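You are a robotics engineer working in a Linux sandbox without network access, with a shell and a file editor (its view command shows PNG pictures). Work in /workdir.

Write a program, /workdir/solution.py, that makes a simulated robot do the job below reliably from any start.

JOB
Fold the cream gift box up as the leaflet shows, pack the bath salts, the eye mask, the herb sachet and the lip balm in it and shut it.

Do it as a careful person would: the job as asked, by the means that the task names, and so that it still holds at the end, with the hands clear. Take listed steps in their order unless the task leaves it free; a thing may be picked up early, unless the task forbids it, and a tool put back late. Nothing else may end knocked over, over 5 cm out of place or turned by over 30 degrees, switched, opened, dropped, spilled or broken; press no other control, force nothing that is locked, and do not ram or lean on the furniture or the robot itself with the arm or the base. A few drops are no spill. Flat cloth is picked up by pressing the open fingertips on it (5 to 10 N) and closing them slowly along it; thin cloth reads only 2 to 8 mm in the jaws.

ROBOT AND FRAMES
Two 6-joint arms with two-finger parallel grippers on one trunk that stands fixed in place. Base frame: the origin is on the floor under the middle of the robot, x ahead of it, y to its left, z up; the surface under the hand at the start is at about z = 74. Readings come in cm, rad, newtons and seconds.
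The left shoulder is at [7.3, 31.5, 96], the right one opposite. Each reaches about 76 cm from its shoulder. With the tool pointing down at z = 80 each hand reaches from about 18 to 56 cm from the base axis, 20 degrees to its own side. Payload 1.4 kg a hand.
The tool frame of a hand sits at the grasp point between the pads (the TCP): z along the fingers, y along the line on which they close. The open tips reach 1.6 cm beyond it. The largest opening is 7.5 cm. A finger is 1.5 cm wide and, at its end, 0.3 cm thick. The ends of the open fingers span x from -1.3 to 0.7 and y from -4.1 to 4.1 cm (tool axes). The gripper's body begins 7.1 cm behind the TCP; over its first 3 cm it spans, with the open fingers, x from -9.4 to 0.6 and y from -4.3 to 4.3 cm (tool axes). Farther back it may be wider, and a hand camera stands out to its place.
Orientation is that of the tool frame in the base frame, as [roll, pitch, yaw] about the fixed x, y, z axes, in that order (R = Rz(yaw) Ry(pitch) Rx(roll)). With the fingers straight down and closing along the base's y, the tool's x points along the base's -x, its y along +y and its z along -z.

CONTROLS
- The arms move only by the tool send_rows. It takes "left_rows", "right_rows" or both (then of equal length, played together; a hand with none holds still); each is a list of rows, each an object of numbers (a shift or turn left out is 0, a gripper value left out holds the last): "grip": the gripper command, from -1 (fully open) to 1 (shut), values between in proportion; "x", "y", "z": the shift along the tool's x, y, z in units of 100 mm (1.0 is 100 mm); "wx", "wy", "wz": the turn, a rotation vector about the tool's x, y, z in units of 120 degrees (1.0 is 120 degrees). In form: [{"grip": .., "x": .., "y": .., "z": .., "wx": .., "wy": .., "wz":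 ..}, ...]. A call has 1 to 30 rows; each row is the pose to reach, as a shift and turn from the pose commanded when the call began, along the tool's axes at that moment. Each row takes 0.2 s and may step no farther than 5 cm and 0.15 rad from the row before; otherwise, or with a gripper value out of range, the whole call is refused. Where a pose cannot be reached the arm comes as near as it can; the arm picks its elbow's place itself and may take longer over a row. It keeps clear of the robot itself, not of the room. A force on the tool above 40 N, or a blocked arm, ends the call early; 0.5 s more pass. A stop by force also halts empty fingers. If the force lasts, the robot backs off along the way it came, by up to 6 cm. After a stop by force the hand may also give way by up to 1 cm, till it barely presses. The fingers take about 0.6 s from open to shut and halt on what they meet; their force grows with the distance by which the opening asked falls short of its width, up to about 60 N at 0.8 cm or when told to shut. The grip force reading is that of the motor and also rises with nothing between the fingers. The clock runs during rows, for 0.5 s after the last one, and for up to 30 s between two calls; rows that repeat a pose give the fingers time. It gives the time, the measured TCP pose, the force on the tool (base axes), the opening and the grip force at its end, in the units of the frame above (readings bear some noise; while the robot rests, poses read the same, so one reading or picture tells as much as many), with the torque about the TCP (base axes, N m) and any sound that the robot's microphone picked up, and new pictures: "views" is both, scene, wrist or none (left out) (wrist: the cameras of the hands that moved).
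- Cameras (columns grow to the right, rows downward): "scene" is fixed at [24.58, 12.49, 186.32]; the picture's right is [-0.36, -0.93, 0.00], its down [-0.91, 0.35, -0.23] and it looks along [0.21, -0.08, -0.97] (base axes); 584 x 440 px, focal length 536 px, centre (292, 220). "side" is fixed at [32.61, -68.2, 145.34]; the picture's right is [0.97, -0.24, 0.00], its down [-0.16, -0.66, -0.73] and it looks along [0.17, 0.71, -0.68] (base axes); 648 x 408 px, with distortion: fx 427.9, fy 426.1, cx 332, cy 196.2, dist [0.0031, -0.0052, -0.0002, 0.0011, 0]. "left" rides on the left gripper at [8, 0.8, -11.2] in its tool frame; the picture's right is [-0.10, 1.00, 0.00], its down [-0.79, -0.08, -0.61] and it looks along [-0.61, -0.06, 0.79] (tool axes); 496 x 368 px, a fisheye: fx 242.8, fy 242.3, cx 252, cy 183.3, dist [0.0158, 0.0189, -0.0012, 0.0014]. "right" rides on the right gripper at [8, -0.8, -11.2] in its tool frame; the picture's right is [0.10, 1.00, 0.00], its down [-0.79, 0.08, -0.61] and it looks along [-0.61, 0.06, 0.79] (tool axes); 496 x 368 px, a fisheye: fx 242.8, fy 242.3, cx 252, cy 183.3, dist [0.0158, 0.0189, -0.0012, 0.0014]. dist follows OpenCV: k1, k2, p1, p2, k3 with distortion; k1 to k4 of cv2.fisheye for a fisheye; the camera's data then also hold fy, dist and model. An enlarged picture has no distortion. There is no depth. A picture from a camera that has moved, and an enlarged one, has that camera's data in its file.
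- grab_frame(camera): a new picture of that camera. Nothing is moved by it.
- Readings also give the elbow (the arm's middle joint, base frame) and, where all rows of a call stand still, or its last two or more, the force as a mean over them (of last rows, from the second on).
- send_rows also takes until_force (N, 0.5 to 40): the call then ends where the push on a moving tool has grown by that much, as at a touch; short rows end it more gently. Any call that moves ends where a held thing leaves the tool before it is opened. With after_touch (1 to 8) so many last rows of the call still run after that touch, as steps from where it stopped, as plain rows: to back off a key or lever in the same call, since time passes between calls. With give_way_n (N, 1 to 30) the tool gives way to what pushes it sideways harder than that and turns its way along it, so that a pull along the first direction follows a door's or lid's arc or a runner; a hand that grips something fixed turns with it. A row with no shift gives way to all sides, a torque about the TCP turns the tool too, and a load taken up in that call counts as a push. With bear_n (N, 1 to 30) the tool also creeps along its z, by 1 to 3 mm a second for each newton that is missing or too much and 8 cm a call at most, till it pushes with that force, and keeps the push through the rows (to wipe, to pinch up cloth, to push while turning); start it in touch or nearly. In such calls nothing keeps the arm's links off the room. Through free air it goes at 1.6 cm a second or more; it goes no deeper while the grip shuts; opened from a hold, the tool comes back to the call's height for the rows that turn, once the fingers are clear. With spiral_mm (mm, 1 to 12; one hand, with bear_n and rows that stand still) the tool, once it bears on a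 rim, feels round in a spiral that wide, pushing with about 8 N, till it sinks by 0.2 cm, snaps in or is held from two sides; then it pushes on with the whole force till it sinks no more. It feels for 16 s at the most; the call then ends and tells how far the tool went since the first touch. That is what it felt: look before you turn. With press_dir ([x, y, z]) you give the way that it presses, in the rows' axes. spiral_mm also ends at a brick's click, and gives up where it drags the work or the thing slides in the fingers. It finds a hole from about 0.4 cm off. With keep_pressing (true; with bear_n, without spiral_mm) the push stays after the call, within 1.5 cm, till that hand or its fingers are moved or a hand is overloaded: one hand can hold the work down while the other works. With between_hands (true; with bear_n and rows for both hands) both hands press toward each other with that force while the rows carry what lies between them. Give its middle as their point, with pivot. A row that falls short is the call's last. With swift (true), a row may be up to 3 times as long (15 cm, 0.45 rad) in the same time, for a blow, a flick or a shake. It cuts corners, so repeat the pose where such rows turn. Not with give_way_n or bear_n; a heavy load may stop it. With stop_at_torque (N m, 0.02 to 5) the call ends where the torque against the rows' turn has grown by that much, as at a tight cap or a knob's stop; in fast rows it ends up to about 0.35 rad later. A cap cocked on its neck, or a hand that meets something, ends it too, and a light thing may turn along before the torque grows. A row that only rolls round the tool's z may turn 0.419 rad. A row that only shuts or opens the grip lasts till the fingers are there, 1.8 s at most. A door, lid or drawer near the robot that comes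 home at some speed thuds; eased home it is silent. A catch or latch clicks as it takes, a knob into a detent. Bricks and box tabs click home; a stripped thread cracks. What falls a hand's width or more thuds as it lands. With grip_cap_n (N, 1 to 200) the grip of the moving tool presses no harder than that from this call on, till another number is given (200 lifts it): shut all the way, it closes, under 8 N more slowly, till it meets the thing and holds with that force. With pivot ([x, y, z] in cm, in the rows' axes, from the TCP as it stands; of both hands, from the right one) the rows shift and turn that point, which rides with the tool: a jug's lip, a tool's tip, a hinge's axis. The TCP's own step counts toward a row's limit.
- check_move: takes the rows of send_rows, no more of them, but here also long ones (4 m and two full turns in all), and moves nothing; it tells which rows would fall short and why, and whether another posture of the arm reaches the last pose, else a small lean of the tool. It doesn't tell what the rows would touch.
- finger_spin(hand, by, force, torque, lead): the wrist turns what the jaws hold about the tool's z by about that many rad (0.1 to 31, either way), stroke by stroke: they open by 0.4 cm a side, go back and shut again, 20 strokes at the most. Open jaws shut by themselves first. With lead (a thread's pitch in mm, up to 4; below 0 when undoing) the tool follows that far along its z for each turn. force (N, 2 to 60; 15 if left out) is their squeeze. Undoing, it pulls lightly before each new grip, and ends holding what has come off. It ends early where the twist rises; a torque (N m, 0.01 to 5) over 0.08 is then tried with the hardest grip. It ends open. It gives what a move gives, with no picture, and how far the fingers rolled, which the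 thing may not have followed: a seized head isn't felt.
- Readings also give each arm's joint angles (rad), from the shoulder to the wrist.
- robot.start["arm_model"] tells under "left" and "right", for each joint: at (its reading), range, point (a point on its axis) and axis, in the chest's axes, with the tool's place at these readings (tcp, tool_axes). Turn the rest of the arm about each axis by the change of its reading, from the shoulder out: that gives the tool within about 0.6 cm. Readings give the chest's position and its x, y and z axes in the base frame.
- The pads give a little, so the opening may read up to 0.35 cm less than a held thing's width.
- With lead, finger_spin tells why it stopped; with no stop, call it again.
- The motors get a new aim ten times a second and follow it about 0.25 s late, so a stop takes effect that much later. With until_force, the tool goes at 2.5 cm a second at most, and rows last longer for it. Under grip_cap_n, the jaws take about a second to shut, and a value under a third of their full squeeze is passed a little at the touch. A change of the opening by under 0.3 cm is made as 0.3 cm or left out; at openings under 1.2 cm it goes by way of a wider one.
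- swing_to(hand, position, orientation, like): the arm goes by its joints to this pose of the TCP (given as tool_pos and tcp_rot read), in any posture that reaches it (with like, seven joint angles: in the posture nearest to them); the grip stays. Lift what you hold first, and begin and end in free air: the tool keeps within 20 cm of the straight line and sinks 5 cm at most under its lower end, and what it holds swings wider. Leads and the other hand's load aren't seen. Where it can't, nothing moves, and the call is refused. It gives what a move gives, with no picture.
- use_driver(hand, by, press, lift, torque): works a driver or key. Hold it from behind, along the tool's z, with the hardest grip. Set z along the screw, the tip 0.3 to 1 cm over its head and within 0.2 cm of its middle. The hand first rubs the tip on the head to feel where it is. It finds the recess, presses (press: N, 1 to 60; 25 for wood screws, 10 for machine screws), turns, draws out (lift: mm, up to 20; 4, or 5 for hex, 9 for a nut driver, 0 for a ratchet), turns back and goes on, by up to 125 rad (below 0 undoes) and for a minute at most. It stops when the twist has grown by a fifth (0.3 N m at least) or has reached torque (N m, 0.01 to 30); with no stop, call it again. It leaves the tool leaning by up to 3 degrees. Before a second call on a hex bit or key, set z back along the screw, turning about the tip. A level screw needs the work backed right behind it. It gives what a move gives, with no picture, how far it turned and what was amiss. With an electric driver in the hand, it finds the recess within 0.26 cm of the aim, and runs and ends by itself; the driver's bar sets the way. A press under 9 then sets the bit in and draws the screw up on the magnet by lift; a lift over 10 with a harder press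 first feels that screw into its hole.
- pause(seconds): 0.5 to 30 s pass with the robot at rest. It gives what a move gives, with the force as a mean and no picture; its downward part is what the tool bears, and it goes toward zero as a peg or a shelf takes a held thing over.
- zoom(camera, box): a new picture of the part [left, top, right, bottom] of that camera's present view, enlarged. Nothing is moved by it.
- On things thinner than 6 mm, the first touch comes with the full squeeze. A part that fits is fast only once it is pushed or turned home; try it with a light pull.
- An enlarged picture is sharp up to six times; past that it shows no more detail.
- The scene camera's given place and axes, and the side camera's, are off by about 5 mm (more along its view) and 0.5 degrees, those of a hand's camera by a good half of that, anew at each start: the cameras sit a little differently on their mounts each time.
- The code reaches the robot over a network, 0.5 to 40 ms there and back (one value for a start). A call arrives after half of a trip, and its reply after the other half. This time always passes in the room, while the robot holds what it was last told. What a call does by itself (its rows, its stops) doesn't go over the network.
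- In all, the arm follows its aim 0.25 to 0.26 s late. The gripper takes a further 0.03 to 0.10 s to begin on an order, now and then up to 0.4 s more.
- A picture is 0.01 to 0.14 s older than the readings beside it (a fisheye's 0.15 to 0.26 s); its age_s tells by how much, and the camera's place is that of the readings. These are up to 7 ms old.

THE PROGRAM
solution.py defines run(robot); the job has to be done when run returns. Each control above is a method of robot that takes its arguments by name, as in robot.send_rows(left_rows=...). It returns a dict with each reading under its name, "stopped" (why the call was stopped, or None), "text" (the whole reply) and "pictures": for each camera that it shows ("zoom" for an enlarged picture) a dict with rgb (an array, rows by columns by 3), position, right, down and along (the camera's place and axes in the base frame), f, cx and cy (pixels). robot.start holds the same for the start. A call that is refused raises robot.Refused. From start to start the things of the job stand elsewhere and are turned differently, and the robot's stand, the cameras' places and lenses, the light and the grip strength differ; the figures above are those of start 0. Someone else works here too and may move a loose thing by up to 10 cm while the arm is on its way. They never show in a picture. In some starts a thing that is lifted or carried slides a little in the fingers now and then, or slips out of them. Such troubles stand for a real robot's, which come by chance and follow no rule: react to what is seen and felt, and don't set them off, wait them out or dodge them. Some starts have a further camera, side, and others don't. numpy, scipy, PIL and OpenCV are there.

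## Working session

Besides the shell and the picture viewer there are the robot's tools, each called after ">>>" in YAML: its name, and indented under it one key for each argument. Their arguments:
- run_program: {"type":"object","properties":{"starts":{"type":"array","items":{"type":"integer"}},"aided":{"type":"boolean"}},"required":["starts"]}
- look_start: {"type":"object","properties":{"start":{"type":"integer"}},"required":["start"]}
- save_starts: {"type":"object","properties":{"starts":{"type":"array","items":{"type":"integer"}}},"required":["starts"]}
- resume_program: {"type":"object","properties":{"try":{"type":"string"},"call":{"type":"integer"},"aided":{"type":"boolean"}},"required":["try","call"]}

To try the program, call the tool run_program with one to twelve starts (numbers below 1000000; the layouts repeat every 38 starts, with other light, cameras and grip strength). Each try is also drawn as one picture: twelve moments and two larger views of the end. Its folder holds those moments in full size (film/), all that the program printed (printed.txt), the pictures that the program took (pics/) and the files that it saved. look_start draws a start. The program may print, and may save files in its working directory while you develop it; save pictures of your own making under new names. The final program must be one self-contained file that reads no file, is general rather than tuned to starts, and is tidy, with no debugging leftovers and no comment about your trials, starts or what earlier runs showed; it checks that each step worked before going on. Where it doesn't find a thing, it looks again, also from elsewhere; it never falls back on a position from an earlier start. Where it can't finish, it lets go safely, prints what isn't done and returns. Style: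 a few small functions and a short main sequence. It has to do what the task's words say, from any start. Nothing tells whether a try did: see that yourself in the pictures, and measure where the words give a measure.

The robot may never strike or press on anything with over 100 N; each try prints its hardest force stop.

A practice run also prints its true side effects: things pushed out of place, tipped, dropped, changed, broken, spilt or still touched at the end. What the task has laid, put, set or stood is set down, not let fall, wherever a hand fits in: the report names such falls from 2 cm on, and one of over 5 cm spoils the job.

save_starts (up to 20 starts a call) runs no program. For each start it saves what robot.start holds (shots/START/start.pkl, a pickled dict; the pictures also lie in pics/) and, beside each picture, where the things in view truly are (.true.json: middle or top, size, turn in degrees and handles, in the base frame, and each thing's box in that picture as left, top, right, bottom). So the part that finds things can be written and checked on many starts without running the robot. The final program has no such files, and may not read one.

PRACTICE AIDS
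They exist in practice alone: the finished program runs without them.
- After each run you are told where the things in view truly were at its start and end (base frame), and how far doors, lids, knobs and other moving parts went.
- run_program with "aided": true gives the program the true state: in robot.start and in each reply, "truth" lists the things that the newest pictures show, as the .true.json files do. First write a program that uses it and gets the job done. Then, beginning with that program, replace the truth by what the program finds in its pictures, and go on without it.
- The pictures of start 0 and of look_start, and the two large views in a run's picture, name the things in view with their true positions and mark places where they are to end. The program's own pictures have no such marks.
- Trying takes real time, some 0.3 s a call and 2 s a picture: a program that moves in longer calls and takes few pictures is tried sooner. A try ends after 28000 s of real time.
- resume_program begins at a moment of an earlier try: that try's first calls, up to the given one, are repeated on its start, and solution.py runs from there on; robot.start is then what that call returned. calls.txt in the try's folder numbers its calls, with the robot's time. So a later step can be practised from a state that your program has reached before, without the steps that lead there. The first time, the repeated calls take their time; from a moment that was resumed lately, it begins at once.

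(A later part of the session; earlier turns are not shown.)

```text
truly, at the start (base frame, cm): cream gift box middle [38.9, -16.6, 74.1], turned 156.0 degrees; bath salts middle [46.3, 12.8, 76.2], turned 64.0 degrees; cream gift box inside top [38.8, -16.7, 74.3], turned 156.0 degrees; eye mask middle [39.9, 16.9, 76.1], turned 59.0 degrees; herb sachet middle [26.7, 24.3, 76.1], turned 58.0 degrees; lip balm middle [33.1, 20.3, 76.2], turned 65.0 degrees; gift board middle [36.4, 18.4, 74.6], turned 61.0 degrees; cream gift box right side middle [28.7, -12.1, 74.1], turned to 0.0 degrees (shut 90.0, open 0.0); cream gift box right front ear middle [33.0, -2.5, 74.1], turned to -0.0 degrees (shut 90.0, open 0.0); cream gift box front wall middle [43.1, -7.1, 74.1], turned to -0.0 degrees (shut 90.0, open 0.0); cream gift box right back ear middle [24.6, -21.5, 74.1], turned to 0.0 degrees (shut 90.0, open 0.0); cream gift box wall top middle [44.2, -4.5, 74.1], turned to -0.0 degrees (shut 90.0, open 0.0); cream gift box back wall middle [34.7, -26.1, 74.1], turned to -0.0 degrees (shut 90.0, open 0.0); cream gift box inner wall middle [45.3, -2.0, 74.1], turned to 0.0 degrees (shut 90.0, open 0.0); cream gift box left side middle [49.1, -21.1, 74.1], turned to 0.0 degrees (shut 90.0, open 0.0); cream gift box left front ear middle [53.3, -11.5, 74.1], turned to -0.0 degrees (shut 90.0, open 0.0)
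truly, at the end (base frame, cm): cream gift box middle [40.9, -9.3, 74.1], turned 142.0 degrees; bath salts middle [41.9, -14.0, 75.3], turned 142.0 degrees; cream gift box inside top [40.7, -9.4, 74.3], turned 142.0 degrees; eye mask middle [45.5, -9.2, 75.2], turned -39.0 degrees; herb sachet middle [39.4, -4.2, 75.2], turned -39.0 degrees; gift board middle [36.4, 18.4, 74.6], turned 61.0 degrees; cream gift box left back ear middle [40.8, -18.9, 76.6], turned to 89.4 degrees (shut 90.0, open 0.0); cream gift box back wall middle [35.9, -15.6, 76.6], turned to 87.6 degrees (shut 90.0, open 0.0); cream gift box right back ear middle [31.5, -11.6, 76.6], turned to 89.5 degrees (shut 90.0, open 0.0); cream gift box lid middle [40.4, -9.8, 78.7], turned to 95.0 degrees (shut 90.0, open 0.0); cream gift box left lid wing middle [47.1, -14.7, 76.8], turned to 88.7 degrees (shut 90.0, open 0.0); cream gift box left side middle [47.7, -14.6, 76.6], turned to 89.7 degrees (shut 90.0, open 0.0); cream gift box right lid wing middle [34.1, -4.6, 76.8], turned to 88.3 degrees (shut 90.0, open 0.0); cream gift box right side middle [34.0, -3.9, 76.6], turned to 89.7 degrees (shut 90.0, open 0.0)
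truly, parts that move: cream gift box right side turns from 90 (shut) to 0 (open) degrees: 0 at the start, 0 to 139.5 on the way, 89.7 at the end; cream gift box right front ear turns from 90 (shut) to 0 (open) degrees: -0 at the start, -10.4 to 151.7 on the way, 89.6 at the end; cream gift box front wall turns from 90 (shut) to 0 (open) degrees: -0 at the start, -2.4 to 90.6 on the way, 89.5 at the end; cream gift box right back ear turns from 90 (shut) to 0 (open) degrees: 0 at the start, -10.4 to 155 on the way, 89.5 at the end; cream gift box wall top turns from 90 (shut) to 0 (open) degrees: -0 at the start, -0.3 to 81.4 on the way, 81.2 at the end; cream gift box back wall turns from 90 (shut) to 0 (open) degrees: -0 at the start, -1.6 to 90.5 on the way, 87.6 at the end; cream gift box inner wall turns from 90 (shut) to 0 (open) degrees: 0 at the start, 0 to 122 on the way, 97.9 at the end; cream gift box left side turns from 90 (shut) to 0 (open) degrees: 0 at the start, 0 to 136.1 on the way, 89.7 at the end
The box is folded, packed and shut.

start 2040: the program ran to its end; ended at 1312 s after 763 calls; force stops 1, the hardest at 40 N; side effects: none; picture: runs/136_start2040/film.png
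truly, at the start (base frame, cm): cream gift box middle [51.0, -20.1, 74.1], turned 146.0 degrees; bath salts middle [60.3, 7.8, 76.2], turned 44.0 degrees; cream gift box inside top [50.9, -20.2, 74.3], turned 146.0 degrees; eye mask middle [55.5, 13.7, 76.1], turned 39.0 degrees; herb sachet middle [45.5, 25.1, 76.1], turned 38.0 degrees; lip balm middle [50.2, 19.2, 76.2], turned 45.0 degrees; cream gift box right back ear middle [36.0, -22.3, 74.1], turned to 0.0 degrees (shut 90.0, open 0.0); cream gift box right side middle [41.8, -13.8, 74.1], turned to 0.0 degrees (shut 90.0, open 0.0); cream gift box right lid wing middle [31.0, -31.3, 74.1], turned to 0.0 degrees (shut 90.0, open 0.0); cream gift box back wall middle [45.1, -28.6, 74.1], turned to -0.0 degrees (shut 90.0, open 0.0); cream gift box right front ear middle [47.8, -5.1, 74.1], turned to -0.0 degrees (shut 90.0, open 0.0); cream gift box lid middle [39.5, -36.7, 74.1], turned to -0.0 degrees (shut 90.0, open 0.0); cream gift box front wall middle [56.9, -11.5, 74.1], turned to -0.0 degrees (shut 90.0, open 0.0); cream gift box wall top middle [58.4, -9.2, 74.1], turned to -0.0 degrees (shut 90.0, open 0.0); cream gift box inner wall middle [60.0, -6.9, 74.1], turned to -0.0 degrees (shut 90.0, open 0.0); cream gift box left back ear middle [54.3, -34.8, 74.1], turned to 0.0 degrees (shut 90.0, open 0.0)
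truly, at the end (base frame, cm): cream gift box middle [40.7, -8.4, 74.1], turned 140.0 degrees; bath salts middle [41.1, -12.7, 75.3], turned -40.0 degrees; cream gift box inside top [40.6, -8.5, 74.3], turned 140.0 degrees; eye mask middle [40.1, -3.4, 75.2], turned -40.0 degrees; herb sachet middle [35.3, -8.1, 75.2], turned -40.0 degrees; lip balm middle [45.8, -8.2, 75.3], turned -41.0 degrees; cream gift box left back ear middle [40.4, -18.0, 76.6], turned to 89.4 degrees (shut 90.0, open 0.0); cream gift box back wall middle [35.6, -14.6, 76.6], turned to 87.6 degrees (shut 90.0, open 0.0); cream gift box right back ear middle [31.3, -10.4, 76.6], turned to 89.4 degrees (shut 90.0, open 0.0); gift board middle [52.7, 16.4, 74.6], turned 41.0 degrees; cream gift box lid middle [40.3, -9.0, 78.7], turned to 95.0 degrees (shut 90.0, open 0.0); cream gift box left lid wing middle [46.7, -14.1, 76.8], turned to 88.7 degrees (shut 90.0, open 0.0); cream gift box left side middle [47.4, -14.0, 76.6], turned to 89.7 degrees (shut 90.0, open 0.0)
truly, parts that move: cream gift box right back ear turns from 90 (shut) to 0 (open) degrees: 0 at the start, -4.8 to 149.5 on the way, 89.4 at the end; cream gift box right side turns from 90 (shut) to 0 (open) degrees: 0 at the start, -2.9 to 136.8 on the way, 89.7 at the end; cream gift box right lid wing turns from 90 (shut) to 0 (open) degrees: 0 at the start, -0.5 to 152.2 on the way, 88 at the end; cream gift box back wall turns from 90 (shut) to 0 (open) degrees: -0 at the start, -1.7 to 90.5 on the way, 87.6 at the end; cream gift box right front ear turns from 90 (shut) to 0 (open) degrees: -0 at the start, -4.8 to 154.3 on the way, 89.6 at the end; cream gift box lid turns from 90 (shut) to 0 (open) degrees: -0 at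 the start, -0.7 to 95 on the way, 95 at the end; cream gift box front wall turns from 90 (shut) to 0 (open) degrees: -0 at the start, -1.8 to 90.6 on the way, 89.5 at the end; cream gift box wall top turns from 90 (shut) to 0 (open) degrees: -0 at the start, -0.1 to 80.4 on the way, 79.2 at the end
The box is folded, packed and shut.

start 2041: the program ran to its end; ended at 1470 s after 857 calls; force stops 1, the hardest at 40 N; side effects: none; picture: runs/136_start2041/film.png
truly, at the start (base frame, cm): cream gift box middle [35.2, -18.2, 74.1], turned 172.0 degrees; bath salts middle [32.5, 29.2, 76.2], turned -164.0 degrees; cream gift box inside top [35.2, -18.4, 74.3], turned 172.0 degrees; eye mask middle [33.8, 21.7, 76.1], turned -169.0 degrees; herb sachet middle [37.3, 6.9, 76.1], turned -170.0 degrees; lip balm middle [36.0, 14.4, 76.2], turned -163.0 degrees; cream gift box front wall middle [36.7, -8.0, 74.1], turned to -0.0 degrees (shut 90.0, open 0.0); cream gift box wall top middle [37.1, -5.2, 74.1], turned to -0.0 degrees (shut 90.0, open 0.0); cream gift box right front ear middle [25.7, -6.3, 74.1], turned to -0.0 degrees (shut 90.0, open 0.0); cream gift box inner wall middle [37.4, -2.5, 74.1], turned to 0.0 degrees (shut 90.0, open 0.0); gift board middle [35.1, 18.1, 74.6], turned -167.0 degrees; cream gift box right side middle [24.2, -16.7, 74.1], turned to 0.0 degrees (shut 90.0, open 0.0); cream gift box left front ear middle [47.7, -9.4, 74.1], turned to -0.0 degrees (shut 90.0, open 0.0); cream gift box left side middle [46.2, -19.8, 74.1], turned to 0.0 degrees (shut 90.0, open 0.0); cream gift box back wall middle [33.7, -28.5, 74.1], turned to -0.0 degrees (shut 90.0, open 0.0); cream gift box right back ear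 middle [22.8, -26.9, 74.1], turned to 0.0 degrees (shut 90.0, open 0.0)
truly, at the end (base frame, cm): cream gift box middle [41.0, -9.1, 74.1], turned 179.0 degrees; bath salts middle [36.8, -12.4, 75.3], turned 175.0 degrees; cream gift box inside top [41.0, -9.2, 74.3], turned 179.0 degrees; eye mask middle [37.0, -5.9, 75.2], turned 179.0 degrees; herb sachet middle [44.8, -6.4, 75.2], turned 0.0 degrees; lip balm middle [44.7, -12.3, 75.3], turned 179.0 degrees; gift board middle [35.1, 18.1, 74.6], turned -167.0 degrees; cream gift box right back ear middle [35.0, -16.6, 76.6], turned to 89.4 degrees (shut 90.0, open 0.0); cream gift box back wall middle [40.9, -17.1, 76.6], turned to 87.6 degrees (shut 90.0, open 0.0); cream gift box left back ear middle [46.8, -16.8, 76.6], turned to 89.4 degrees (shut 90.0, open 0.0); cream gift box right lid wing middle [32.7, -9.4, 76.8], turned to 87.9 degrees (shut 90.0, open 0.0); cream gift box right side middle [32.3, -8.9, 76.6], turned to 89.7 degrees (shut 90.0, open 0.0); cream gift box lid middle [41.0, -9.8, 78.7], turned to 95.0 degrees (shut 90.0, open 0.0)
truly, parts that move: cream gift box front wall turns from 90 (shut) to 0 (open) degrees: -0 at the start, -8.9 to 90.5 on the way, 89.5 at the end; cream gift box wall top turns from 90 (shut) to 0 (open) degrees: -0 at the start, -0.2 to 82.7 on the way, 82.5 at the end; cream gift box right front ear turns from 90 (shut) to 0 (open) degrees: -0 at the start, -10.7 to 148.1 on the way, 89.6 at the end; cream gift box inner wall turns from 90 (shut) to 0 (open) degrees: 0 at the start, 0 to 122.6 on the way, 96.6 at the end; cream gift box right side turns from 90 (shut) to 0 (open) degrees: 0 at the start, 0 to 139.7 on the way, 89.7 at the end; cream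 gift box left front ear turns from 90 (shut) to 0 (open) degrees: -0 at the start, -7.7 to 131.3 on the way, 89.6 at the end; cream gift box left side turns from 90 (shut) to 0 (open) degrees: 0 at the start, 0 to 138.3 on the way, 89.7 at the end; cream gift box back wall turns from 90 (shut) to 0 (open) degrees: -0 at the start, -1.8 to 90.5 on the way, 87.6 at the end
Taking it up again: a move was stopped: stopped in row 3 (right hand): the force on the tool passed its limit at 40 N (the readings are from after the stop); the commanded pose is now the measured one
The box is folded, packed and shut.
```

```bash
cd /workdir && cp solution.py old/solution_136.py && cat runs/136_start2035/printed.txt && ls runs/136_start2035 && ls runs/136_start2035/pics | wc -l && grep -n "short\|stopped" runs/136_start2035/calls.txt | cut -c1-220 | head -20; head -3 runs/136_start2035/calls.txt | cut -c1-200
```

```text
Taking it up again: a move was stopped: row 17 (row 17: the arm would meet the other arm; short by 2.3 cm and 0.07 rad)
Taking it up again: a move was stopped: row 12 (row 12: the arm would meet the other arm; short by 0.8 cm and 0.035 rad)
Taking it up again: a move was stopped: row 13 (row 13: the arm would meet the other arm; short by 2.8 cm and 0.122 rad)
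Stopped: a move was stopped: row 13 (row 13: the arm would meet the other arm; short by 0.7 cm and 0.035 rad). Not done: folding the back wall up, folding the lid's wings and flap in, checking the front wall, packing the gifts, shutting the lid, pressing the lid home.
calls.txt
film
film.png
pics
printed.txt
solution.py
288
1 4.0 s send_rows
2 7.9 s send_rows
3 13.1 s send_rows
```

View /workdir/runs/136_start2035/film.png

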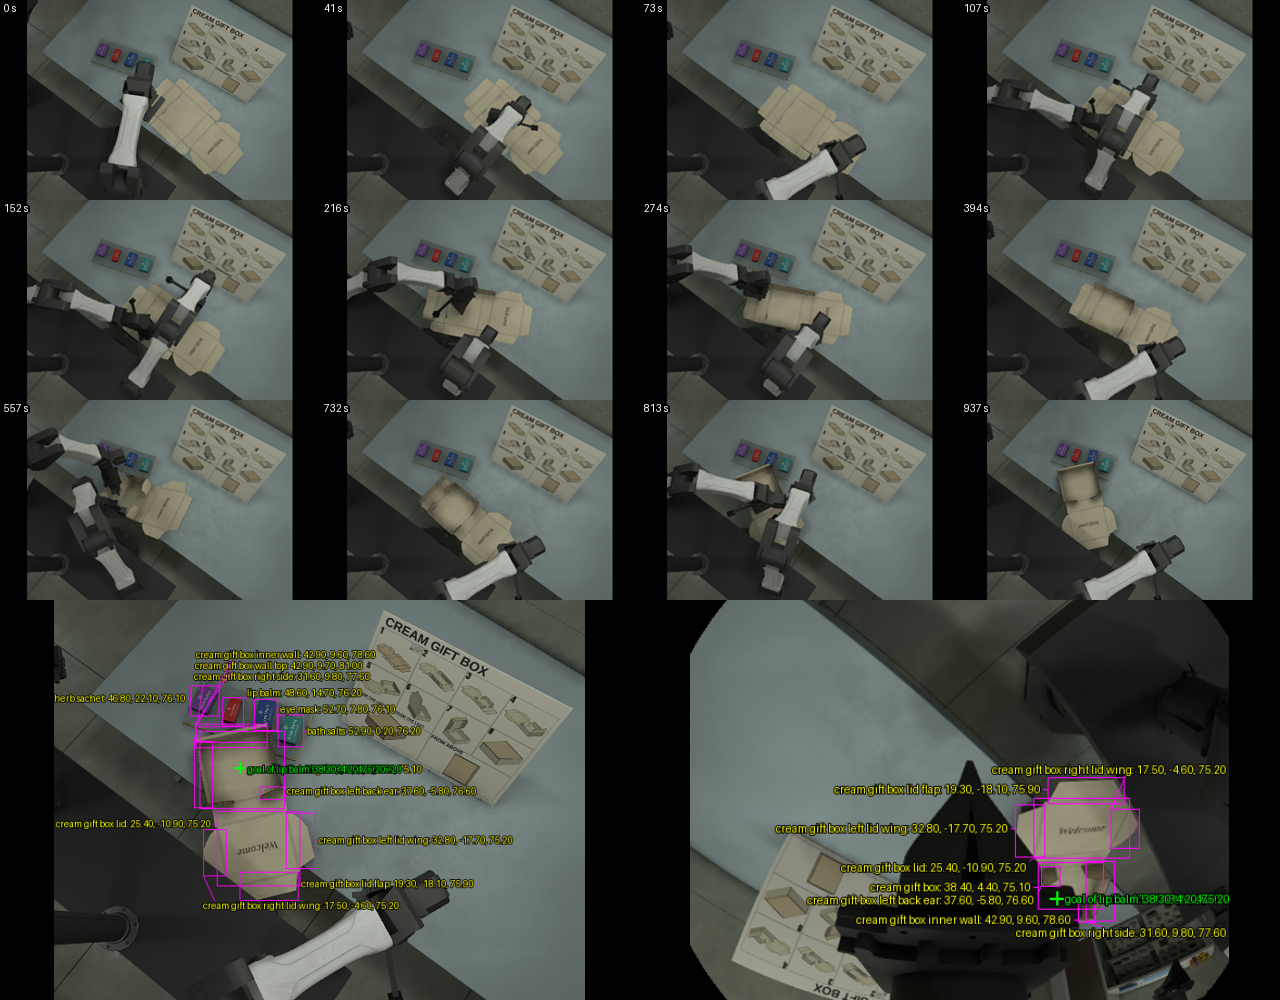

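```bash
cd /workdir && cat src/plan.py src/body.py
```

```text
# ---------------------------------------------------------------- choosing postures and ways

Step = namedtuple("Step", "pose width angles axes load squeeze base", defaults=(np.eye(3), 0.0, 0.0, "floor"))
Step.__doc__ = """A hand's pose in the box frame, its opening, the creases' angles by then, the pushed panel's axes (along
its crease, out from it, into it), the force that it should take, one to keep up towards the crease, and the panel
that lies on the table."""

PIN_FORCE = 24.0
MOST_PUSH = 15.0
WIDE_GAP = 4.5
ELBOW_RESERVE = np.array([0, 0, 0.18, 0, 0, 0])
FLOOR = list(product((-5.5, -3, 0, 3, 5.5), (-5, -2.5, 0, 2.5, 5)))
ON_FLOOR = [(0.0, spot) for spot in FLOOR]
LEGS = {(6, 0): 0.0, (2, 0): 0.1, (0, 0): 0.2, (12, 0): 0.2, (0, 8): 0.2}    # a way's ends: cm up, cm back along the tool, and the cost
DETOURS = np.array([[0, -1, 0.3, 0.5, 0, 0], [0, 1, -1.6, 0.6, 0, 0], [0, 0, 0, 0, 0, 3]])    # joints' turns: up, outward, round


class Work:
    """The robot and what it knows of its workplace."""

    def __init__(self, robot):
        self.robot, self.belief = robot, Belief()
        self.arms = [Arm(robot, hand, self.belief) for hand in SIDE]
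        self.arms[0].partner, self.arms[1].partner = self.arms[::-1]
        self.scene, self.tints = None, {}
        self.edge, self.board, self.things = 0.0, None, np.zeros((0, 4))
        self.gifts, self.packed, self.expected = {}, {}, {}
        self.holder, self.carried, self.caution, self.misses = None, None, 0.0, 0

    def panels(self, angles, base="floor"):
        maps = folded({**self.belief.angles, **angles})
        return self.belief.box @ inverse(maps[base]) @ np.array(list(maps.values()))

    def card(self):
        """Points along the panels' edges, in the box frame."""
        return place_points(np.array(list(folded(self.belief.angles).values()))[EDGE_PANEL], EDGE_POINT)[::3]

    def turned(self, vector):
        return self.belief.box[:3, :3] @ vector

    def on_table(self, point):
        """How far behind the table's edge a point of the box frame lies."""
        return carry(self.belief.box, point)[0] - self.edge

    def ground(self, x, y):
        """The height of the board, the box's floor or the table."""
        if self.board is None or np.all(np.abs(carry(inverse(self.board), [x, y, TABLE])) < BOARD / 2):
            return TABLE + BOARD[2]
        return TABLE + CARD * np.all(np.abs(carry(inverse(self.belief.box), [x, y, TABLE])) < 8)


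def bulk(arm):
    """The room that an arm takes up; the robot also keeps the other one clear of where it is aimed."""
    return np.vstack([arm_balls(arm.hand, q, arm.width) for q in (arm.wanted + arm.belief[arm.hand], joints_for(arm.hand, arm.aim))])


def crowding(work, balls, room, panels, touching, others, budget=np.inf):
    """What speaks against an arm's place, for what is near it."""
    gap = min(gaps_to_ledge(room, 1, TRUNK_FRONT, TRUNK_TOP).min() - 0.5, gap_between(balls[:-LINKS], balls[-1:]),
              *(gap_between(room, other) for other in others))
    cost = penalty(gap - work.caution, 1.0, 3.5) + penalty(gap_between(balls, work.things), 0.7, 2.5)
    if cost > budget:
        return np.inf
    gaps, table = gaps_to_panels(balls, panels), gaps_to_ledge(balls, -1, work.edge, TABLE)
    fingers = np.arange(len(balls)) < 2 * len(FINGER)
    gaps[np.resize([name in touching for name in PANELS], len(gaps))] += 0.7 + 0.7 * fingers
    return cost + penalty(min(gaps.min(), (table + fingers).min()), 0.3, 1.3)


def awkward(work, hand, q, width, panels, touching=(), others=(), push=None, budget=np.inf):
    """What speaks against a posture (infinite if it can't be taken or is over budget), and the room that it takes up."""
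    read = q - work.belief[hand]
    sent = read if push is None else read + push @ jacobian(hand, q)[:3] * (1 + FLEX) / STIFFNESS
    margin = np.min([read - JOINT_LOW - ELBOW_RESERVE, JOINT_HIGH - read, sent - JOINT_LOW, JOINT_HIGH - sent + 0.03]
                    / np.array([1, 1, 1.7, 1, 1, 0.8]))
    cost = penalty(margin, 0.04, 0.25)
    if margin < 0.01 or cost > budget:
        return np.inf, None
    balls = arm_balls(hand, q, width)
    room = np.vstack([balls, arm_balls(hand, sent, width)])
    return cost + crowding(work, balls, room, panels, touching, others, budget - cost), room


def stroke_cost(work, arm, steps, touching, others=()):
    """The same for a whole stroke, judged by some of its steps."""
    total, room, postures = 0.0, [], []
    for step in steps:
        postures.append(joints_for(arm.hand, work.belief.box @ step.pose))
        if np.any((postures[-1] < JOINT_LOW) | (postures[-1] > JOINT_HIGH)):
            return np.inf, None
    for step, q in zip(steps, postures):
        push = work.turned(step.axes @ [0, -step.squeeze, step.load]) if step.load else None
        cost, balls = awkward(work, arm.hand, q, step.width, work.panels(step.angles, step.base), touching, others, push)
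        if cost > UNFIT:
            return np.inf, None
        total, room = max(total, cost) + 0.2 * min(total, cost), room + [balls]
    return total, [np.vstack(room)]


def choose_pin(spots, work, arm, steps, others):
    """Where and how a hand best presses the card down, out of the way of a stroke. spots: (cost, (x, y))"""
    panels, side = np.vstack([work.panels(step.angles, step.base) for step in steps]), SIDE[arm.hand]
    options = [(cost + (tilt / 50) ** 2 + abs(camera) / 900, (spot, side * way, tilt, side * way + camera))
               for cost, spot in spots if work.on_table([*spot, 0]) > 2
               for way, tilt, camera in product(range(60, 181, 24), (12, 22, 31, 40), (0, -45, 45, -90, 90, 180))]
    if arm is work.holder:
        here = carry(inverse(work.belief.box), arm.goal[:3, 3])[:2]
        options += [(cost - 1.0, "stay") for cost, spot in spots if np.linalg.norm(here - spot) < 1.5]

    def pose(option):
        return arm.goal if option == "stay" else rigid(lean(*option[1:]), carry(work.belief.box, [*option[0], CARD]))

    best, cost = cheapest(options, lambda option, budget: awkward(work, arm.hand, joints_for(arm.hand, pose(option)), 0, panels,
                                                                  (), others, -PIN_FORCE * UP, min(budget, UNFIT))[0])
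    return None if best in (None, "stay") else inverse(work.belief.box) @ pose(best), cost


def share_out(work, options, keys, touching, choose_help):
    """The cost, the arm that works, its option and the helping hand's pose. keys(option) gives telling steps of the work."""
    best = (np.inf, None, None, None)
    for arm in work.arms:
        left = list(options)
        for _ in range(3):
            option, cost = cheapest(left, lambda option, _: stroke_cost(work, arm, keys(option), touching)[0])
            if cost >= best[0]:
                break
            if not choose_help:
                best = (cost, arm, option, None)
                break
            steps, left = keys(option), [pair for pair in left if pair[1] != option]
            pin, more = choose_help(work, arm.partner, steps, stroke_cost(work, arm, steps, touching)[1])
            best = min(best, (cost + more, arm, option, pin), key=lambda plan: plan[0])
            if more < 1.5:
                break
    return best


def way(arm, pose, leave, arrive, *detour):
    """Joint readings that lead to a pose, in three parts: straight out, across with a detour, straight in."""
    def off(end, up, back):
        return shifted(end, up * UP - back * end[:3, 2])

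    first, bulge = arm.line(off(arm.goal, *leave), pace=2.0), detour @ DETOURS
    last = [arm.joints(off(pose, *row)) for row in np.linspace(arrive, (0, 0), sum(arrive) // 2 + 1)]
    turns = np.abs(last[0] - first[-1]) + 2 * np.abs(bulge)
    part = np.linspace(0, 1, int((turns / [0.075, 0.075, 0.1, 0.1, 0.12, 0.13]).max()) + 2)[:, None]
    return first[:-1], list(first[-1] + part * (last[0] - first[-1]) + np.sin(np.pi * part) * bulge), last[1:]


def travel(work, arm, pose, width=None, may_ask=True):
    """Takes a hand through free air to a pose, giving the card a wide berth; the other arm may be asked to make way."""
    panels, others = work.panels({}), [bulk(arm.partner)]
    widths = (arm.width, arm.width if width is None else width)
    ends = np.array([arm.goal[:3, 3], pose[:3, 3]])

    def cost_at(q, opening, unavoidable=0.0, crossing=False):
        from_end = np.linalg.norm(ends - arm.true_pose(q)[:3, 3], axis=1).min()
        balls = arm_balls(arm.hand, q + work.belief[arm.hand], opening)
        cost = max(0.0, crowding(work, balls, balls, panels, PANELS if from_end < 2.5 else (), others) - unavoidable)
        return cost + closeness(balls, panels, min(0.7 * from_end, WIDE_GAP)) if crossing else cost

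    def cost(option, budget):
        out, across, down = way(arm, pose, *option)
        path, highest = out + across + down, 0.0
        slack = np.minimum(path - JOINT_LOW - ELBOW_RESERVE, JOINT_HIGH - path)
        if np.any(slack.min(0) < np.minimum(spare, 0.06) - 0.01):
            return np.inf
        for k in sorted(range(len(path)), key=lambda k: k % 4):
            highest = max(highest, cost_at(path[k], np.interp(k, (0, len(path)), widths), anyway, 0 <= k - len(out) < len(across)))
            if highest >= min(budget, UNFIT):
                return np.inf
        return highest

    postures = (arm.wanted, arm.joints(pose))
    anyway, spare = max(map(cost_at, postures, widths)), np.minimum(postures - JOINT_LOW - ELBOW_RESERVE, JOINT_HIGH - postures).min(0)
    options = product(LEGS, LEGS, (0, 0.15, 0.3, 0.5), (0, 0.25, -0.25), (0, 0.3, -0.3))
    best, _ = cheapest([(LEGS[option[0]] + LEGS[option[1]] + 1.5 * np.abs(option[2:]).sum(), option) for option in options], cost)
    if best:
        arm.follow(sum(way(arm, pose, *best), []), width=widths if abs(widths[1] - widths[0]) > 0.3 else None)
    elif may_ask and not work.holder:
        park(work, arm.partner, False)
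        travel(work, arm, pose, width, False)
    else:
        raise Trouble(f"the {arm.hand} arm finds no clear way")


def park(work, arm, may_ask=True):
    pose = rigid(lean(0, 0, SIDE[arm.hand] * 140), [25, SIDE[arm.hand] * 43, 94])
    if apart(arm.goal, pose)[0] > 3:
        travel(work, arm, pose, None, may_ask)


def let_go(work, ways=(0.0,), others=()):
    """Takes the hand that presses the card down off it, by that one of the ways aside which leaves the most room."""
    def cost(pose):
        return awkward(work, arm.hand, joints_for(arm.hand, pose), 0, work.panels({}), PANELS, [bulk(arm.partner), *others])[0]

    arm, work.holder = work.holder, None
    if arm:
        arm.follow([arm.wanted] * 4)
        arm.move(min((shifted(arm.goal, 1.5 * UP + aside) for aside in ways), key=cost))


def stand_back(work, arm):
    let_go(work)
    park(work, arm)


def pin_down(work, arm, pin):
    """Presses the card down with shut fingers; with no pin given, the hand stays on the present one."""
    if pin is None:
        return
    let_go(work)
    park(work, arm.partner)
    travel(work, arm, work.belief.box @ shifted(pin, 1.5 * UP), 0)
    aim(work, arm)
    arm.move(work.belief.box @ pin, pace=0.5)
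    arm.press(-0.7 * PIN_FORCE * UP)
    arm.follow([arm.wanted] * 3, push=arm.push * np.clip(PIN_FORCE / max(arm.force[2], 1), 1.0, 1.6))
    work.holder = arm


def brace(work, force):
    """The pressing hand also pushes that way (box frame), against what is to come."""
    arm = work.holder
    arm.follow([arm.wanted] * 2, push=work.turned(force) + arm.push[2] * UP)


def sweep(work, arm, steps, offset=0.0, stuck=np.inf):
    """Pushes a panel through the steps, adding force for as long as the fingertips lag. Tells whether they stayed on it
    and never lagged by as much as counts for stuck."""
    extra, width = np.zeros(3), arm.width
    for step in steps:
        axes = work.turned(step.axes)
        for _ in range(2):
            force = extra + axes @ [0, -step.squeeze, step.load]
            arm.move(shifted(work.belief.box @ step.pose, offset), push=force / max(1.0, np.linalg.norm(force) / MOST_PUSH),
                     pace=np.interp(step.squeeze, (3, 6, 10), (0.6, 0.3, 0.15)),
                     width=None if abs(step.width - width) < 0.3 else (width, step.width))
            width, (_, out, into) = step.width, arm.lack @ axes
            work.note(arm, step, force @ axes)
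            if step.squeeze > 3.5 and out > 1.3 or not step.width and into < -2.8 or into > stuck:
                return False
            lag = axes @ [0, 0 if step.squeeze else out, max(into, 0)]
            extra = 0.75 * extra + 2.5 * lag / max(1.0, np.linalg.norm(lag) / 1.2)
            if np.linalg.norm(lag) < 0.9:
                break
    return True


def set_down(work, arm, pose, height):
    """Comes down from that height, sets a gift down, lets go of it and rises again."""
    arm.move(shifted(pose, height * UP), shifted(pose, 3 * UP), pace=1.0)
    arm.settle(0.15)
    arm.move(shifted(pose, 0.8 * UP), pace=0.5)
    arm.settle(0.15)
    arm.move(pose, pace=0.4, push=-1.5 * UP, hold=1)
    arm.press(0 * UP)
    arm.grip(min(arm.width + 1.3, OPEN), hold=1)
    work.carried = None
    arm.shift(height * UP, pace=1.2)


def put_back(work):
    """A gift that is still in a hand goes back to where it was taken."""
    if work.carried:
        arm, pose = work.carried
        with suppress(Trouble):
            travel(work, arm, shifted(pose, 3.5 * UP))
        set_down(work, arm, pose, 3.5)


def withdraw(work):
    """Both hands let go, draw back and go to their parking places."""
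    put_back(work)
    arms, work.holder = sorted(work.arms, key=lambda arm: arm is work.holder), None
    for arm in arms:
        if gaps_to_panels(hand_balls(arm.pose, arm.width), work.panels({})).min() < 5:
            with suppress(Trouble):
                arm.follow([arm.q] * 3, width=arm.width + 2.3 if 0.1 < arm.width < 2.2 else None)
                arm.move(arm.goal @ rigid(np.eye(3), -4 * UP), pace=1.0)
            arm.relax()
    for arm in arms + arms[:1]:
        with suppress(Trouble):
            park(work, arm, False)


def persist(work, job):
    """Does a job; after a mishap the hands withdraw, and it is taken up again with a fresh look and more room."""
    for work.caution in (0.0, 0.5, 1.0):
        try:
            return job(work)
        except Trouble as trouble:
            print("Taking it up again:", trouble)
            inspect(work)
    job(work)


# ---------------------------------------------------------------- keeping clear; bulk is told as balls: x, y, z, radius

def beads(a, b, count):
    return np.linspace(a, b, count).tolist()


FINGER = np.array(beads([0.2, 0.3, -1.6, 0.4], [-1.6, 0.3, -1.6, 0.4], 3)
                  + beads([0.0, 0.5, -3.0, 0.6], [-2.8, 0.5, -3.0, 0.6], 3)
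                  + beads([-0.3, 0.9, -4.8, 0.9], [-4.2, 0.9, -4.8, 0.9], 4)
                  + beads([-0.6, 1.2, -7.0, 1.3], [-8.2, 1.2, -7.2, 1.3], 5))
PALM = np.array([[x, y, -9.8, 1.9] for x in (-1.2, -4.4, -7.6) for y in (-2.7, 0, 2.7)]
                + beads([-4.4, 0, -13.0, 3.5], [-4.4, 0, -16.0, 3.5], 2)
                + beads([0.5, 0, -13.0, 1.2], [5.5, 0, -13.2, 1.2], 3) + [[8.6, 0, -13.6, 2.2]])
UNFIT = 12.0
LINKS = 10          # how many of an arm's balls lie behind its wrist
TRUNK_FRONT, TRUNK_TOP = 15.8, 86.0
PANEL_GAPS = np.array([cv2.distanceTransform(1 - mask, cv2.DIST_L2, 5) / 10 for mask in PANEL_MASKS])


def hand_balls(pose, width):
    finger = FINGER + [0, width / 2, 0, 0]
    balls = np.vstack([finger, finger * [1, -1, 1, 1], PALM])
    return np.column_stack([carry(pose, balls[:, :3]), balls[:, 3]])


def arm_balls(hand, q, width):
    """The fingers first, then the rest of the hand, then the links up to the shoulder."""
    pose, (_, shoulder, elbow, fore, wrist, _), axes = forward(hand, q)
    links = [[*wrist, 4.0], [*(wrist + 5.0 * SIDE[hand] * axes[4]), 4.6], *beads([*fore, 4.8], [*(elbow + 3 * UP), 6.4], 6),
             *beads([*elbow, 5.0], [*shoulder, 5.0], 5)[1:]]
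    return np.vstack([hand_balls(pose, width), links])


def gap_between(a, b):
    return (cdist(a[:, :3], b[:, :3]) - a[:, 3:] - b[:, 3]).min(initial=np.inf)


def gaps_to_ledge(balls, facing, front, top):
    """For the table or the trunk, whose front faces along x (1) or against it (-1)."""
    return np.hypot(np.maximum(facing * (balls[:, 0] - front), 0), np.maximum(balls[:, 2] - top, 0)) - balls[:, 3]


def gaps_to_panels(balls, poses):
    local = (balls[:, :3] - poses[:, None, :3, 3]) @ poses[:, :3, :3]
    cell = np.clip((local[..., :2] + 35) * 10, 0, 699).astype(int)
    beside = PANEL_GAPS[np.arange(len(poses))[:, None] % len(PANELS), cell[..., 1], cell[..., 0]] + np.maximum(local[..., 1] - 35, 0)
    return np.hypot(beside, np.maximum(np.abs(local[..., 2] - CARD / 2) - CARD / 2, 0)) - balls[:, 3]


def penalty(gap, least, enough):
    """Nothing with room enough, 1 at the least gap, and soon more than UNFIT below that."""
    short = max(0.0, (enough - gap) / (enough - least))
    return short ** 2 + 100 * max(0.0, short - 1)


def closeness(balls, panels, wanted):
    """What speaks against a fast or unsure hand that is nearer to the card than wanted."""
    return 0.4 * max(0.0, wanted - gaps_to_panels(balls, panels).min()) ** 2


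def cheapest(options, cost):
    """Of (cost so far, option) pairs, the one that is cheapest with its further cost(option, budget); and that sum."""
    best, lowest = None, np.inf
    for so_far, option in sorted(options, key=lambda pair: pair[0]):
        if so_far >= lowest:
            break
        total = so_far + cost(option, lowest - so_far)
        if total < lowest:
            best, lowest = option, total
    return best, lowest
```

```bash
cd /workdir && cat src/arm.py src/main.py src/place.py
```

```text
# ---------------------------------------------------------------- moving the soft arms

STIFFNESS = np.array([80.0, 80.0, 80.0, 20.0, 10.0, 10.0]) * 100      # N cm for a radian
FLEX = 0.08                                                           # unread give, as a share of the read one
DRAG_UP = np.array([5.0, 13.0, 12.0, 10.0, 9.0, 7.0]) / 1000          # how far a moving joint trails its aim
DRAG_DOWN = np.array([5.0, 20.0, 12.0, 12.0, 9.0, 7.0]) / 1000
OPEN = 7.5
FULL_SQUEEZE = 200


class Trouble(Exception):
    pass


def in_short_steps(last, steps):
    """The same aims and openings, with more in between where a row would be too long."""
    short = []
    for aim, width in steps:
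        far, angle = apart(last, aim)
        n = int(max(far / 4.6, angle / 0.145)) + 1
        short, last = short + [(between(last, aim, k / n), width) for k in range(1, n + 1)], aim
    return short


class Arm:
    """Moves a hand through true poses, allowing for its joints' offsets, friction and softness."""

    def __init__(self, robot, hand, belief):
        self.robot, self.hand, self.belief, self.partner, self.clicks = robot, hand, belief, None, 0
        self.read(robot.start)
        self.rest(self.read_pose)

    def read(self, reply):
        R = Rotation.from_euler("xyz", reply[self.hand + "_tcp_rot"]).as_matrix()
        self.read_pose = rigid(R, reply[self.hand + "_tool_pos"] + TIP * R[:, 2])
        self.width, self.force = reply[self.hand + "_width"], np.array(reply[self.hand + "_force"])
        self.clicks += reply.get("heard", "").count("click")

    def rest(self, aim):
        """Starts afresh from where the hand is."""
        self.aim, self.lead, self.push = aim, np.zeros(6), np.zeros(6)
        self.wanted = self.q

    def relax(self):
        """After a call that ended early the robot's aim isn't known; this sets it to where the hand is."""
        self.rest(self.read_pose)
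        R = self.aim[:3, :3]
        with suppress(self.robot.Refused):
            self.read(self.robot.swing_to(hand=self.hand, position=(self.aim[:3, 3] - TIP * R[:, 2]).tolist(),
                                          orientation=Rotation.from_matrix(R).as_euler("xyz").tolist()))

    def resume(self, reply):
        """A stop of the other arm has taken this one's push off, too."""
        self.read(reply)
        aim, self.aim = self.aim, self.read_pose
        if np.any(self.push):
            self.play([(between(self.aim, aim, part), None) for part in (0.4, 0.7, 1.0)])
        else:
            self.rest(self.aim)

    @property
    def q(self):
        q = joints_for(self.hand, self.read_pose)
        return q - FLEX * (joints_for(self.hand, self.aim) - q - self.lead)

    def true_pose(self, q):
        return forward(self.hand, q + self.belief[self.hand])[0]

    @property
    def pose(self):
        return self.true_pose(self.q)

    @property
    def goal(self):
        return self.true_pose(self.wanted)

    @property
    def lack(self):
        return self.goal[:3, 3] - self.pose[:3, 3]

    def joints(self, pose):
        return joints_for(self.hand, pose) - self.belief[self.hand]

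    def line(self, *poses, pace=2.5):
        """Joint readings along straight lines through the poses, pace cm a row."""
        path, start = [], self.goal
        for pose in poses:
            far, angle = apart(start, pose)
            n = int(max(far / pace, angle / min(0.11, 0.07 * pace))) + 1
            path += [self.joints(between(start, pose, k / n)) for k in range(1, n + 1)]
            start = pose
        return path

    def script(self, path, push=(0, 0, 0), width=None, hold=0):
        """Aims and openings that play a path while the push on the fingertips (N) goes over to the one given."""
        if np.any((path < JOINT_LOW - 0.03) | (path > JOINT_HIGH + 0.03)):
            raise Trouble(f"the {self.hand} arm can't reach that far")
        aims, pushes = [], np.linspace(self.push, np.pad(push, (0, 6 - len(push))), len(path) + 1)[1:]
        for q, force in zip(path, pushes):
            self.lead = np.clip(self.lead + 6 * (q - self.wanted), np.minimum(self.lead, -DRAG_DOWN),
                                np.maximum(self.lead, DRAG_UP))
            self.wanted, self.push = q, force
            q = q + self.lead + force @ jacobian(self.hand, q) * (1 + FLEX) / STIFFNESS
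            aims.append(forward(self.hand, np.clip(q, JOINT_LOW + 0.01, JOINT_HIGH - 0.01))[0])
        widths = [None] * len(aims) if width is None else np.linspace(*np.resize(width, 2), len(aims) + 1)[1:]
        steps = list(zip(aims, widths))
        return steps + steps[-1:] * hold

    def row(self, aim, width):
        to_tcp = rigid(np.eye(3), -TIP * UP)
        step = inverse(self.aim @ to_tcp) @ aim @ to_tcp
        numbers = [*step[:3, 3] / 10, *np.degrees(rotvec(step[:3, :3])) / 120]
        row = dict(zip(("x", "y", "z", "wx", "wy", "wz"), map(float, numbers)))
        return row if width is None else {**row, "grip": float(1 - 2 * width / OPEN)}

    def play(self, steps, **options):
        """Sends such a script. Where card that slides between the jaws has ended a call, the rest is sent anew."""
        slips = 0
        while steps:
            steps = in_short_steps(self.aim, steps)
            part, steps = steps[:30], steps[30:]
            reply = self.robot.send_rows(**{self.hand + "_rows": [self.row(*step) for step in part]}, **options)
            self.read(reply)
            why = reply["stopped"] or next((why for key, why in reply.items() if "out of reach" in key), None)
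            if reply["stopped"]:
                self.partner.resume(reply)
            if not why:
                self.aim = part[-1][0]
            elif "left the tool" in why and slips < 5:
                done = re.search(r"row (\d+)", why)
                self.aim, steps, slips = self.read_pose, part[int(done[1]) - 1 if done else 0:] + steps, slips + 1
            else:
                missed = np.linalg.norm(self.goal[:3, 3] - self.true_pose(joints_for(self.hand, self.read_pose))[:3, 3])
                self.relax()
                if missed > 1.5:
                    raise Trouble(f"a move was stopped: {why}")
                return

    def follow(self, path, push=(0, 0, 0), width=None, hold=0, squeeze=FULL_SQUEEZE):
        self.play(self.script(path, push, width, hold), **({} if width is None else {"grip_cap_n": squeeze}))

    def move(self, *poses, pace=2.5, **options):
        self.follow(self.line(*poses, pace=pace), **options)

    def shift(self, by, **options):
        self.move(shifted(self.goal, by), **options)

    def settle(self, within=0.1):
        """In free air: takes up what the hand still lacks of its goal."""
        for _ in range(3):
            if np.linalg.norm(self.lack) < within:
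                break
            goal, self.wanted = self.wanted, self.q
            self.lead = np.clip(joints_for(self.hand, self.aim) - self.wanted, -2 * DRAG_DOWN, 2 * DRAG_UP)
            self.follow([goal])

    def grip(self, width, **options):
        self.follow([self.wanted], push=self.push, width=width, **options)

    def press(self, force):
        """Pushes with that force (N) from where the fingertips are."""
        self.wanted, force = self.q, np.pad(force, (0, 6 - len(force)))
        self.lead = np.clip(6 * (force @ jacobian(self.hand, self.wanted)) / STIFFNESS, -DRAG_DOWN, DRAG_UP) * 0.5
        self.follow([self.wanted] * (2 + int(np.linalg.norm(force) / 3)), push=force)


# ---------------------------------------------------------------- the job

JOBS = (
    ("finding the box", survey),
    ("finding the gifts", get_ready),
    ("folding the sides up", fold_sides),
    ("folding the ears in", fold_ears),
    ("folding the front wall up", fold_front),
    ("rolling the front wall over till its tabs click", roll_front),
    ("folding the back wall up", fold_back),
    ("folding the lid's wings and flap in", fold_lid),
    ("checking the front wall", check_front),
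    ("packing the gifts", pack),
    ("shutting the lid", shut),
    ("pressing the lid home", press_home),
)


def run(robot):
    work = Work(robot)
    for done, (_, job) in enumerate(JOBS):
        try:
            persist(work, job)
        except (Trouble, robot.Refused) as trouble:
            with suppress(Trouble, robot.Refused):
                withdraw(work)
            print(f"Stopped: {trouble}. Not done: {', '.join(name for name, _ in JOBS[done:])}.")
            return
    print("The box is folded, packed and shut.")


# ---------------------------------------------------------------- putting the box where the hands have room

EASY = 4.0          # a plan that costs less is good enough
DRAG_FORCE = 8.0


class NoRoom(Trouble):
    pass


@contextmanager
def supposing(work, place):
    """Lets the box stand elsewhere, in thought."""
    index, real = work.belief.index["box"], work.belief["box"]
    work.belief.x[index] = place
    yield
    work.belief.x[index] = real


def clearance(work, points, place):
    """The least by which the card is clear of things and of the trunk, and its middle behind the table's edge."""
    points = carry(placed(place), points)
    return min(gap_between(np.pad(points, ((0, 0), (0, 1))), work.things) - 1.5, points[:, 0].min() - TRUNK_FRONT - 1.5,
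               points[:, 0].mean() - work.edge - 3, place[0] - work.edge - 4)


def walls_up(work):
    return [name for name in SIDES if work.belief.angles[name] > 60]


def free_places(work, liked):
    """Other places to which the box can be slid, those near the one liked or its mirror image first. A flat blank keeps its turn."""
    here, points, places = work.belief["box"], work.card(), []
    for x, y, yaw in (liked, (liked[0], -liked[1], 180 - liked[2])):
        more = 3 * (1 - np.cos(here[3] - np.radians(yaw))) if walls_up(work) else 5 * (y > 0)
        turns = np.radians(yaw + np.arange(-45, 46, 15)) if walls_up(work) else here[3:]
        for ahead, aside, turned in product(max(-3, work.edge + 4.2 - x) + np.arange(0, 19, 3), range(-24, 13, 4), turns):
            cost = more + np.hypot(ahead, aside / 2) + 8 * (1 - np.cos(turned - np.radians(yaw))) ** 0.5
            places.append((cost, x + ahead, y + aside, here[2], here[3] + (turned - here[3] + np.pi) % (2 * np.pi) - np.pi))
    least = min(clearance(work, points, here) - 0.3, 0)
    return (place for place in np.array(sorted(places))[:, 1:] if np.linalg.norm((place - here) * [1, 1, 0, 12]) > 1.2
            and clearance(work, points, place) > 0 and all(clearance(work, points, on_way) > least for on_way in np.linspace(here, place, 12)))


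def holds(work):
    """Ways to take hold of the box, with their cost: jaws on a side wall, or else a finger on the floor."""
    now = work.belief.angles
    if walls_up(work):
        return [(abs(spot) / 20 + (slant / 30) ** 2, wall_hold(name, 86, spot, slant, camera))
                for name, spot, slant, camera in product(walls_up(work), WALL_SPOTS, (0, -20, 20), (1, -1))]
    return [((tilt / 50) ** 2 + np.hypot(*spot) / 30, Step(rigid(lean(way, tilt, way + camera), [*spot, CARD]), 0.0, now, -np.eye(3), DRAG_FORCE))
            for spot, way, tilt, camera in product(((0, 0), (0, -5), (0, 5), (5, 0)), range(0, 360, 45), (8, 25), (0, 90, -90))]


def slide(work, place):
    """Slides the box towards a place, as far as one hand can with one hold. Tells whether it is there."""
    here, gripped = work.belief["box"], bool(walls_up(work))

    def cost(option, budget):
        arm, step, part = option
        total = 0.0
        for at in np.linspace(here + part * (place - here), here, 4):
            with supposing(work, at):
                total = max(total, stroke_cost(work, arm, [step, drawn_back(step)], PANELS)[0])
            if total > min(budget, UNFIT):
                return np.inf
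        return total

    best, _ = cheapest([(so_far + 6 * (1 - part), (arm, step, part)) for so_far, step in holds(work)
                        for arm in work.arms for part in (1.0, 0.6, 0.3)], cost)
    if not best:
        raise Trouble("no hand can move the box")
    arm, step, part = best
    park(work, arm.partner)
    travel(work, arm, work.belief.box @ drawn_back(step).pose, 3.5 * gripped)
    aim(work, arm)
    here = work.belief["box"]
    arm.move(work.belief.box @ step.pose, pace=1.0)
    push = np.zeros(3) if gripped else DRAG_FORCE * (0.5 * unit((place - here)[:3] * [1, 1, 0]) - UP)
    arm.grip(0, hold=1) if gripped else arm.press(push * UP)
    held, start = inverse(work.belief.box) @ arm.goal, arm.pose
    arm.follow([arm.wanted] * 2, push=push)
    arm.move(*[placed(at) @ held for at in np.linspace(here, here + part * (place - here), 9)[1:]], pace=1.2, push=push, hold=2)
    end = arm.goal[:3, 3] + start[:3, 3] - carry(work.belief.box, held[:3, 3])
    for _ in range(2):
        arm.shift(np.clip(end - arm.pose[:3, 3], -1.5, 1.5) * [1, 1, 0], pace=0.5, push=push)
    box = arm.pose @ inverse(start) @ work.belief.box
    turned = rotvec(box[:3, :3] @ work.belief.box[:3, :3].T)[2] * gripped
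    work.belief.assume("box", [*box[:2, 3], here[2], here[3] + turned], [1.0, 1.0, 0.05, 0.06])
    arm.grip(3.0, hold=1) if gripped else arm.follow([arm.wanted] * 3)
    arm.move(arm.goal @ rigid(np.eye(3), -4 * UP), pace=1.5)
    look(work, arm)
    return part == 1 and np.linalg.norm((work.belief["box"] - place)[:2]) < 2.5


def bring(work, place):
    let_go(work)
    for attempt in range(5):
        if slide(work, place):
            return
    raise Trouble("the box doesn't get to its place")


def with_room(work, liked, plan):
    """plan() gives a cost and what is to be done; if that is too awkward where the box stands, the box is moved first."""
    for attempt in range(4):
        cost, *found = plan()
        if cost < EASY * (1 + attempt) and cost < UNFIT:
            return found
        let_go(work)
        lowest, best = min(cost - 1, UNFIT), None
        for k, place in enumerate(islice(free_places(work, liked), 200)):
            with supposing(work, place):
                lowest, best = min((lowest, best), (plan()[0], place), key=lambda pair: pair[0])
            if lowest < min(0.75 * EASY + k / 15, UNFIT) or k >= 60 and lowest < UNFIT:
                break
        if best is not None:
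            bring(work, best)
        elif cost < UNFIT:
            return plan()[1:]
        else:
            break
    raise NoRoom("the hands find no room for it")
```

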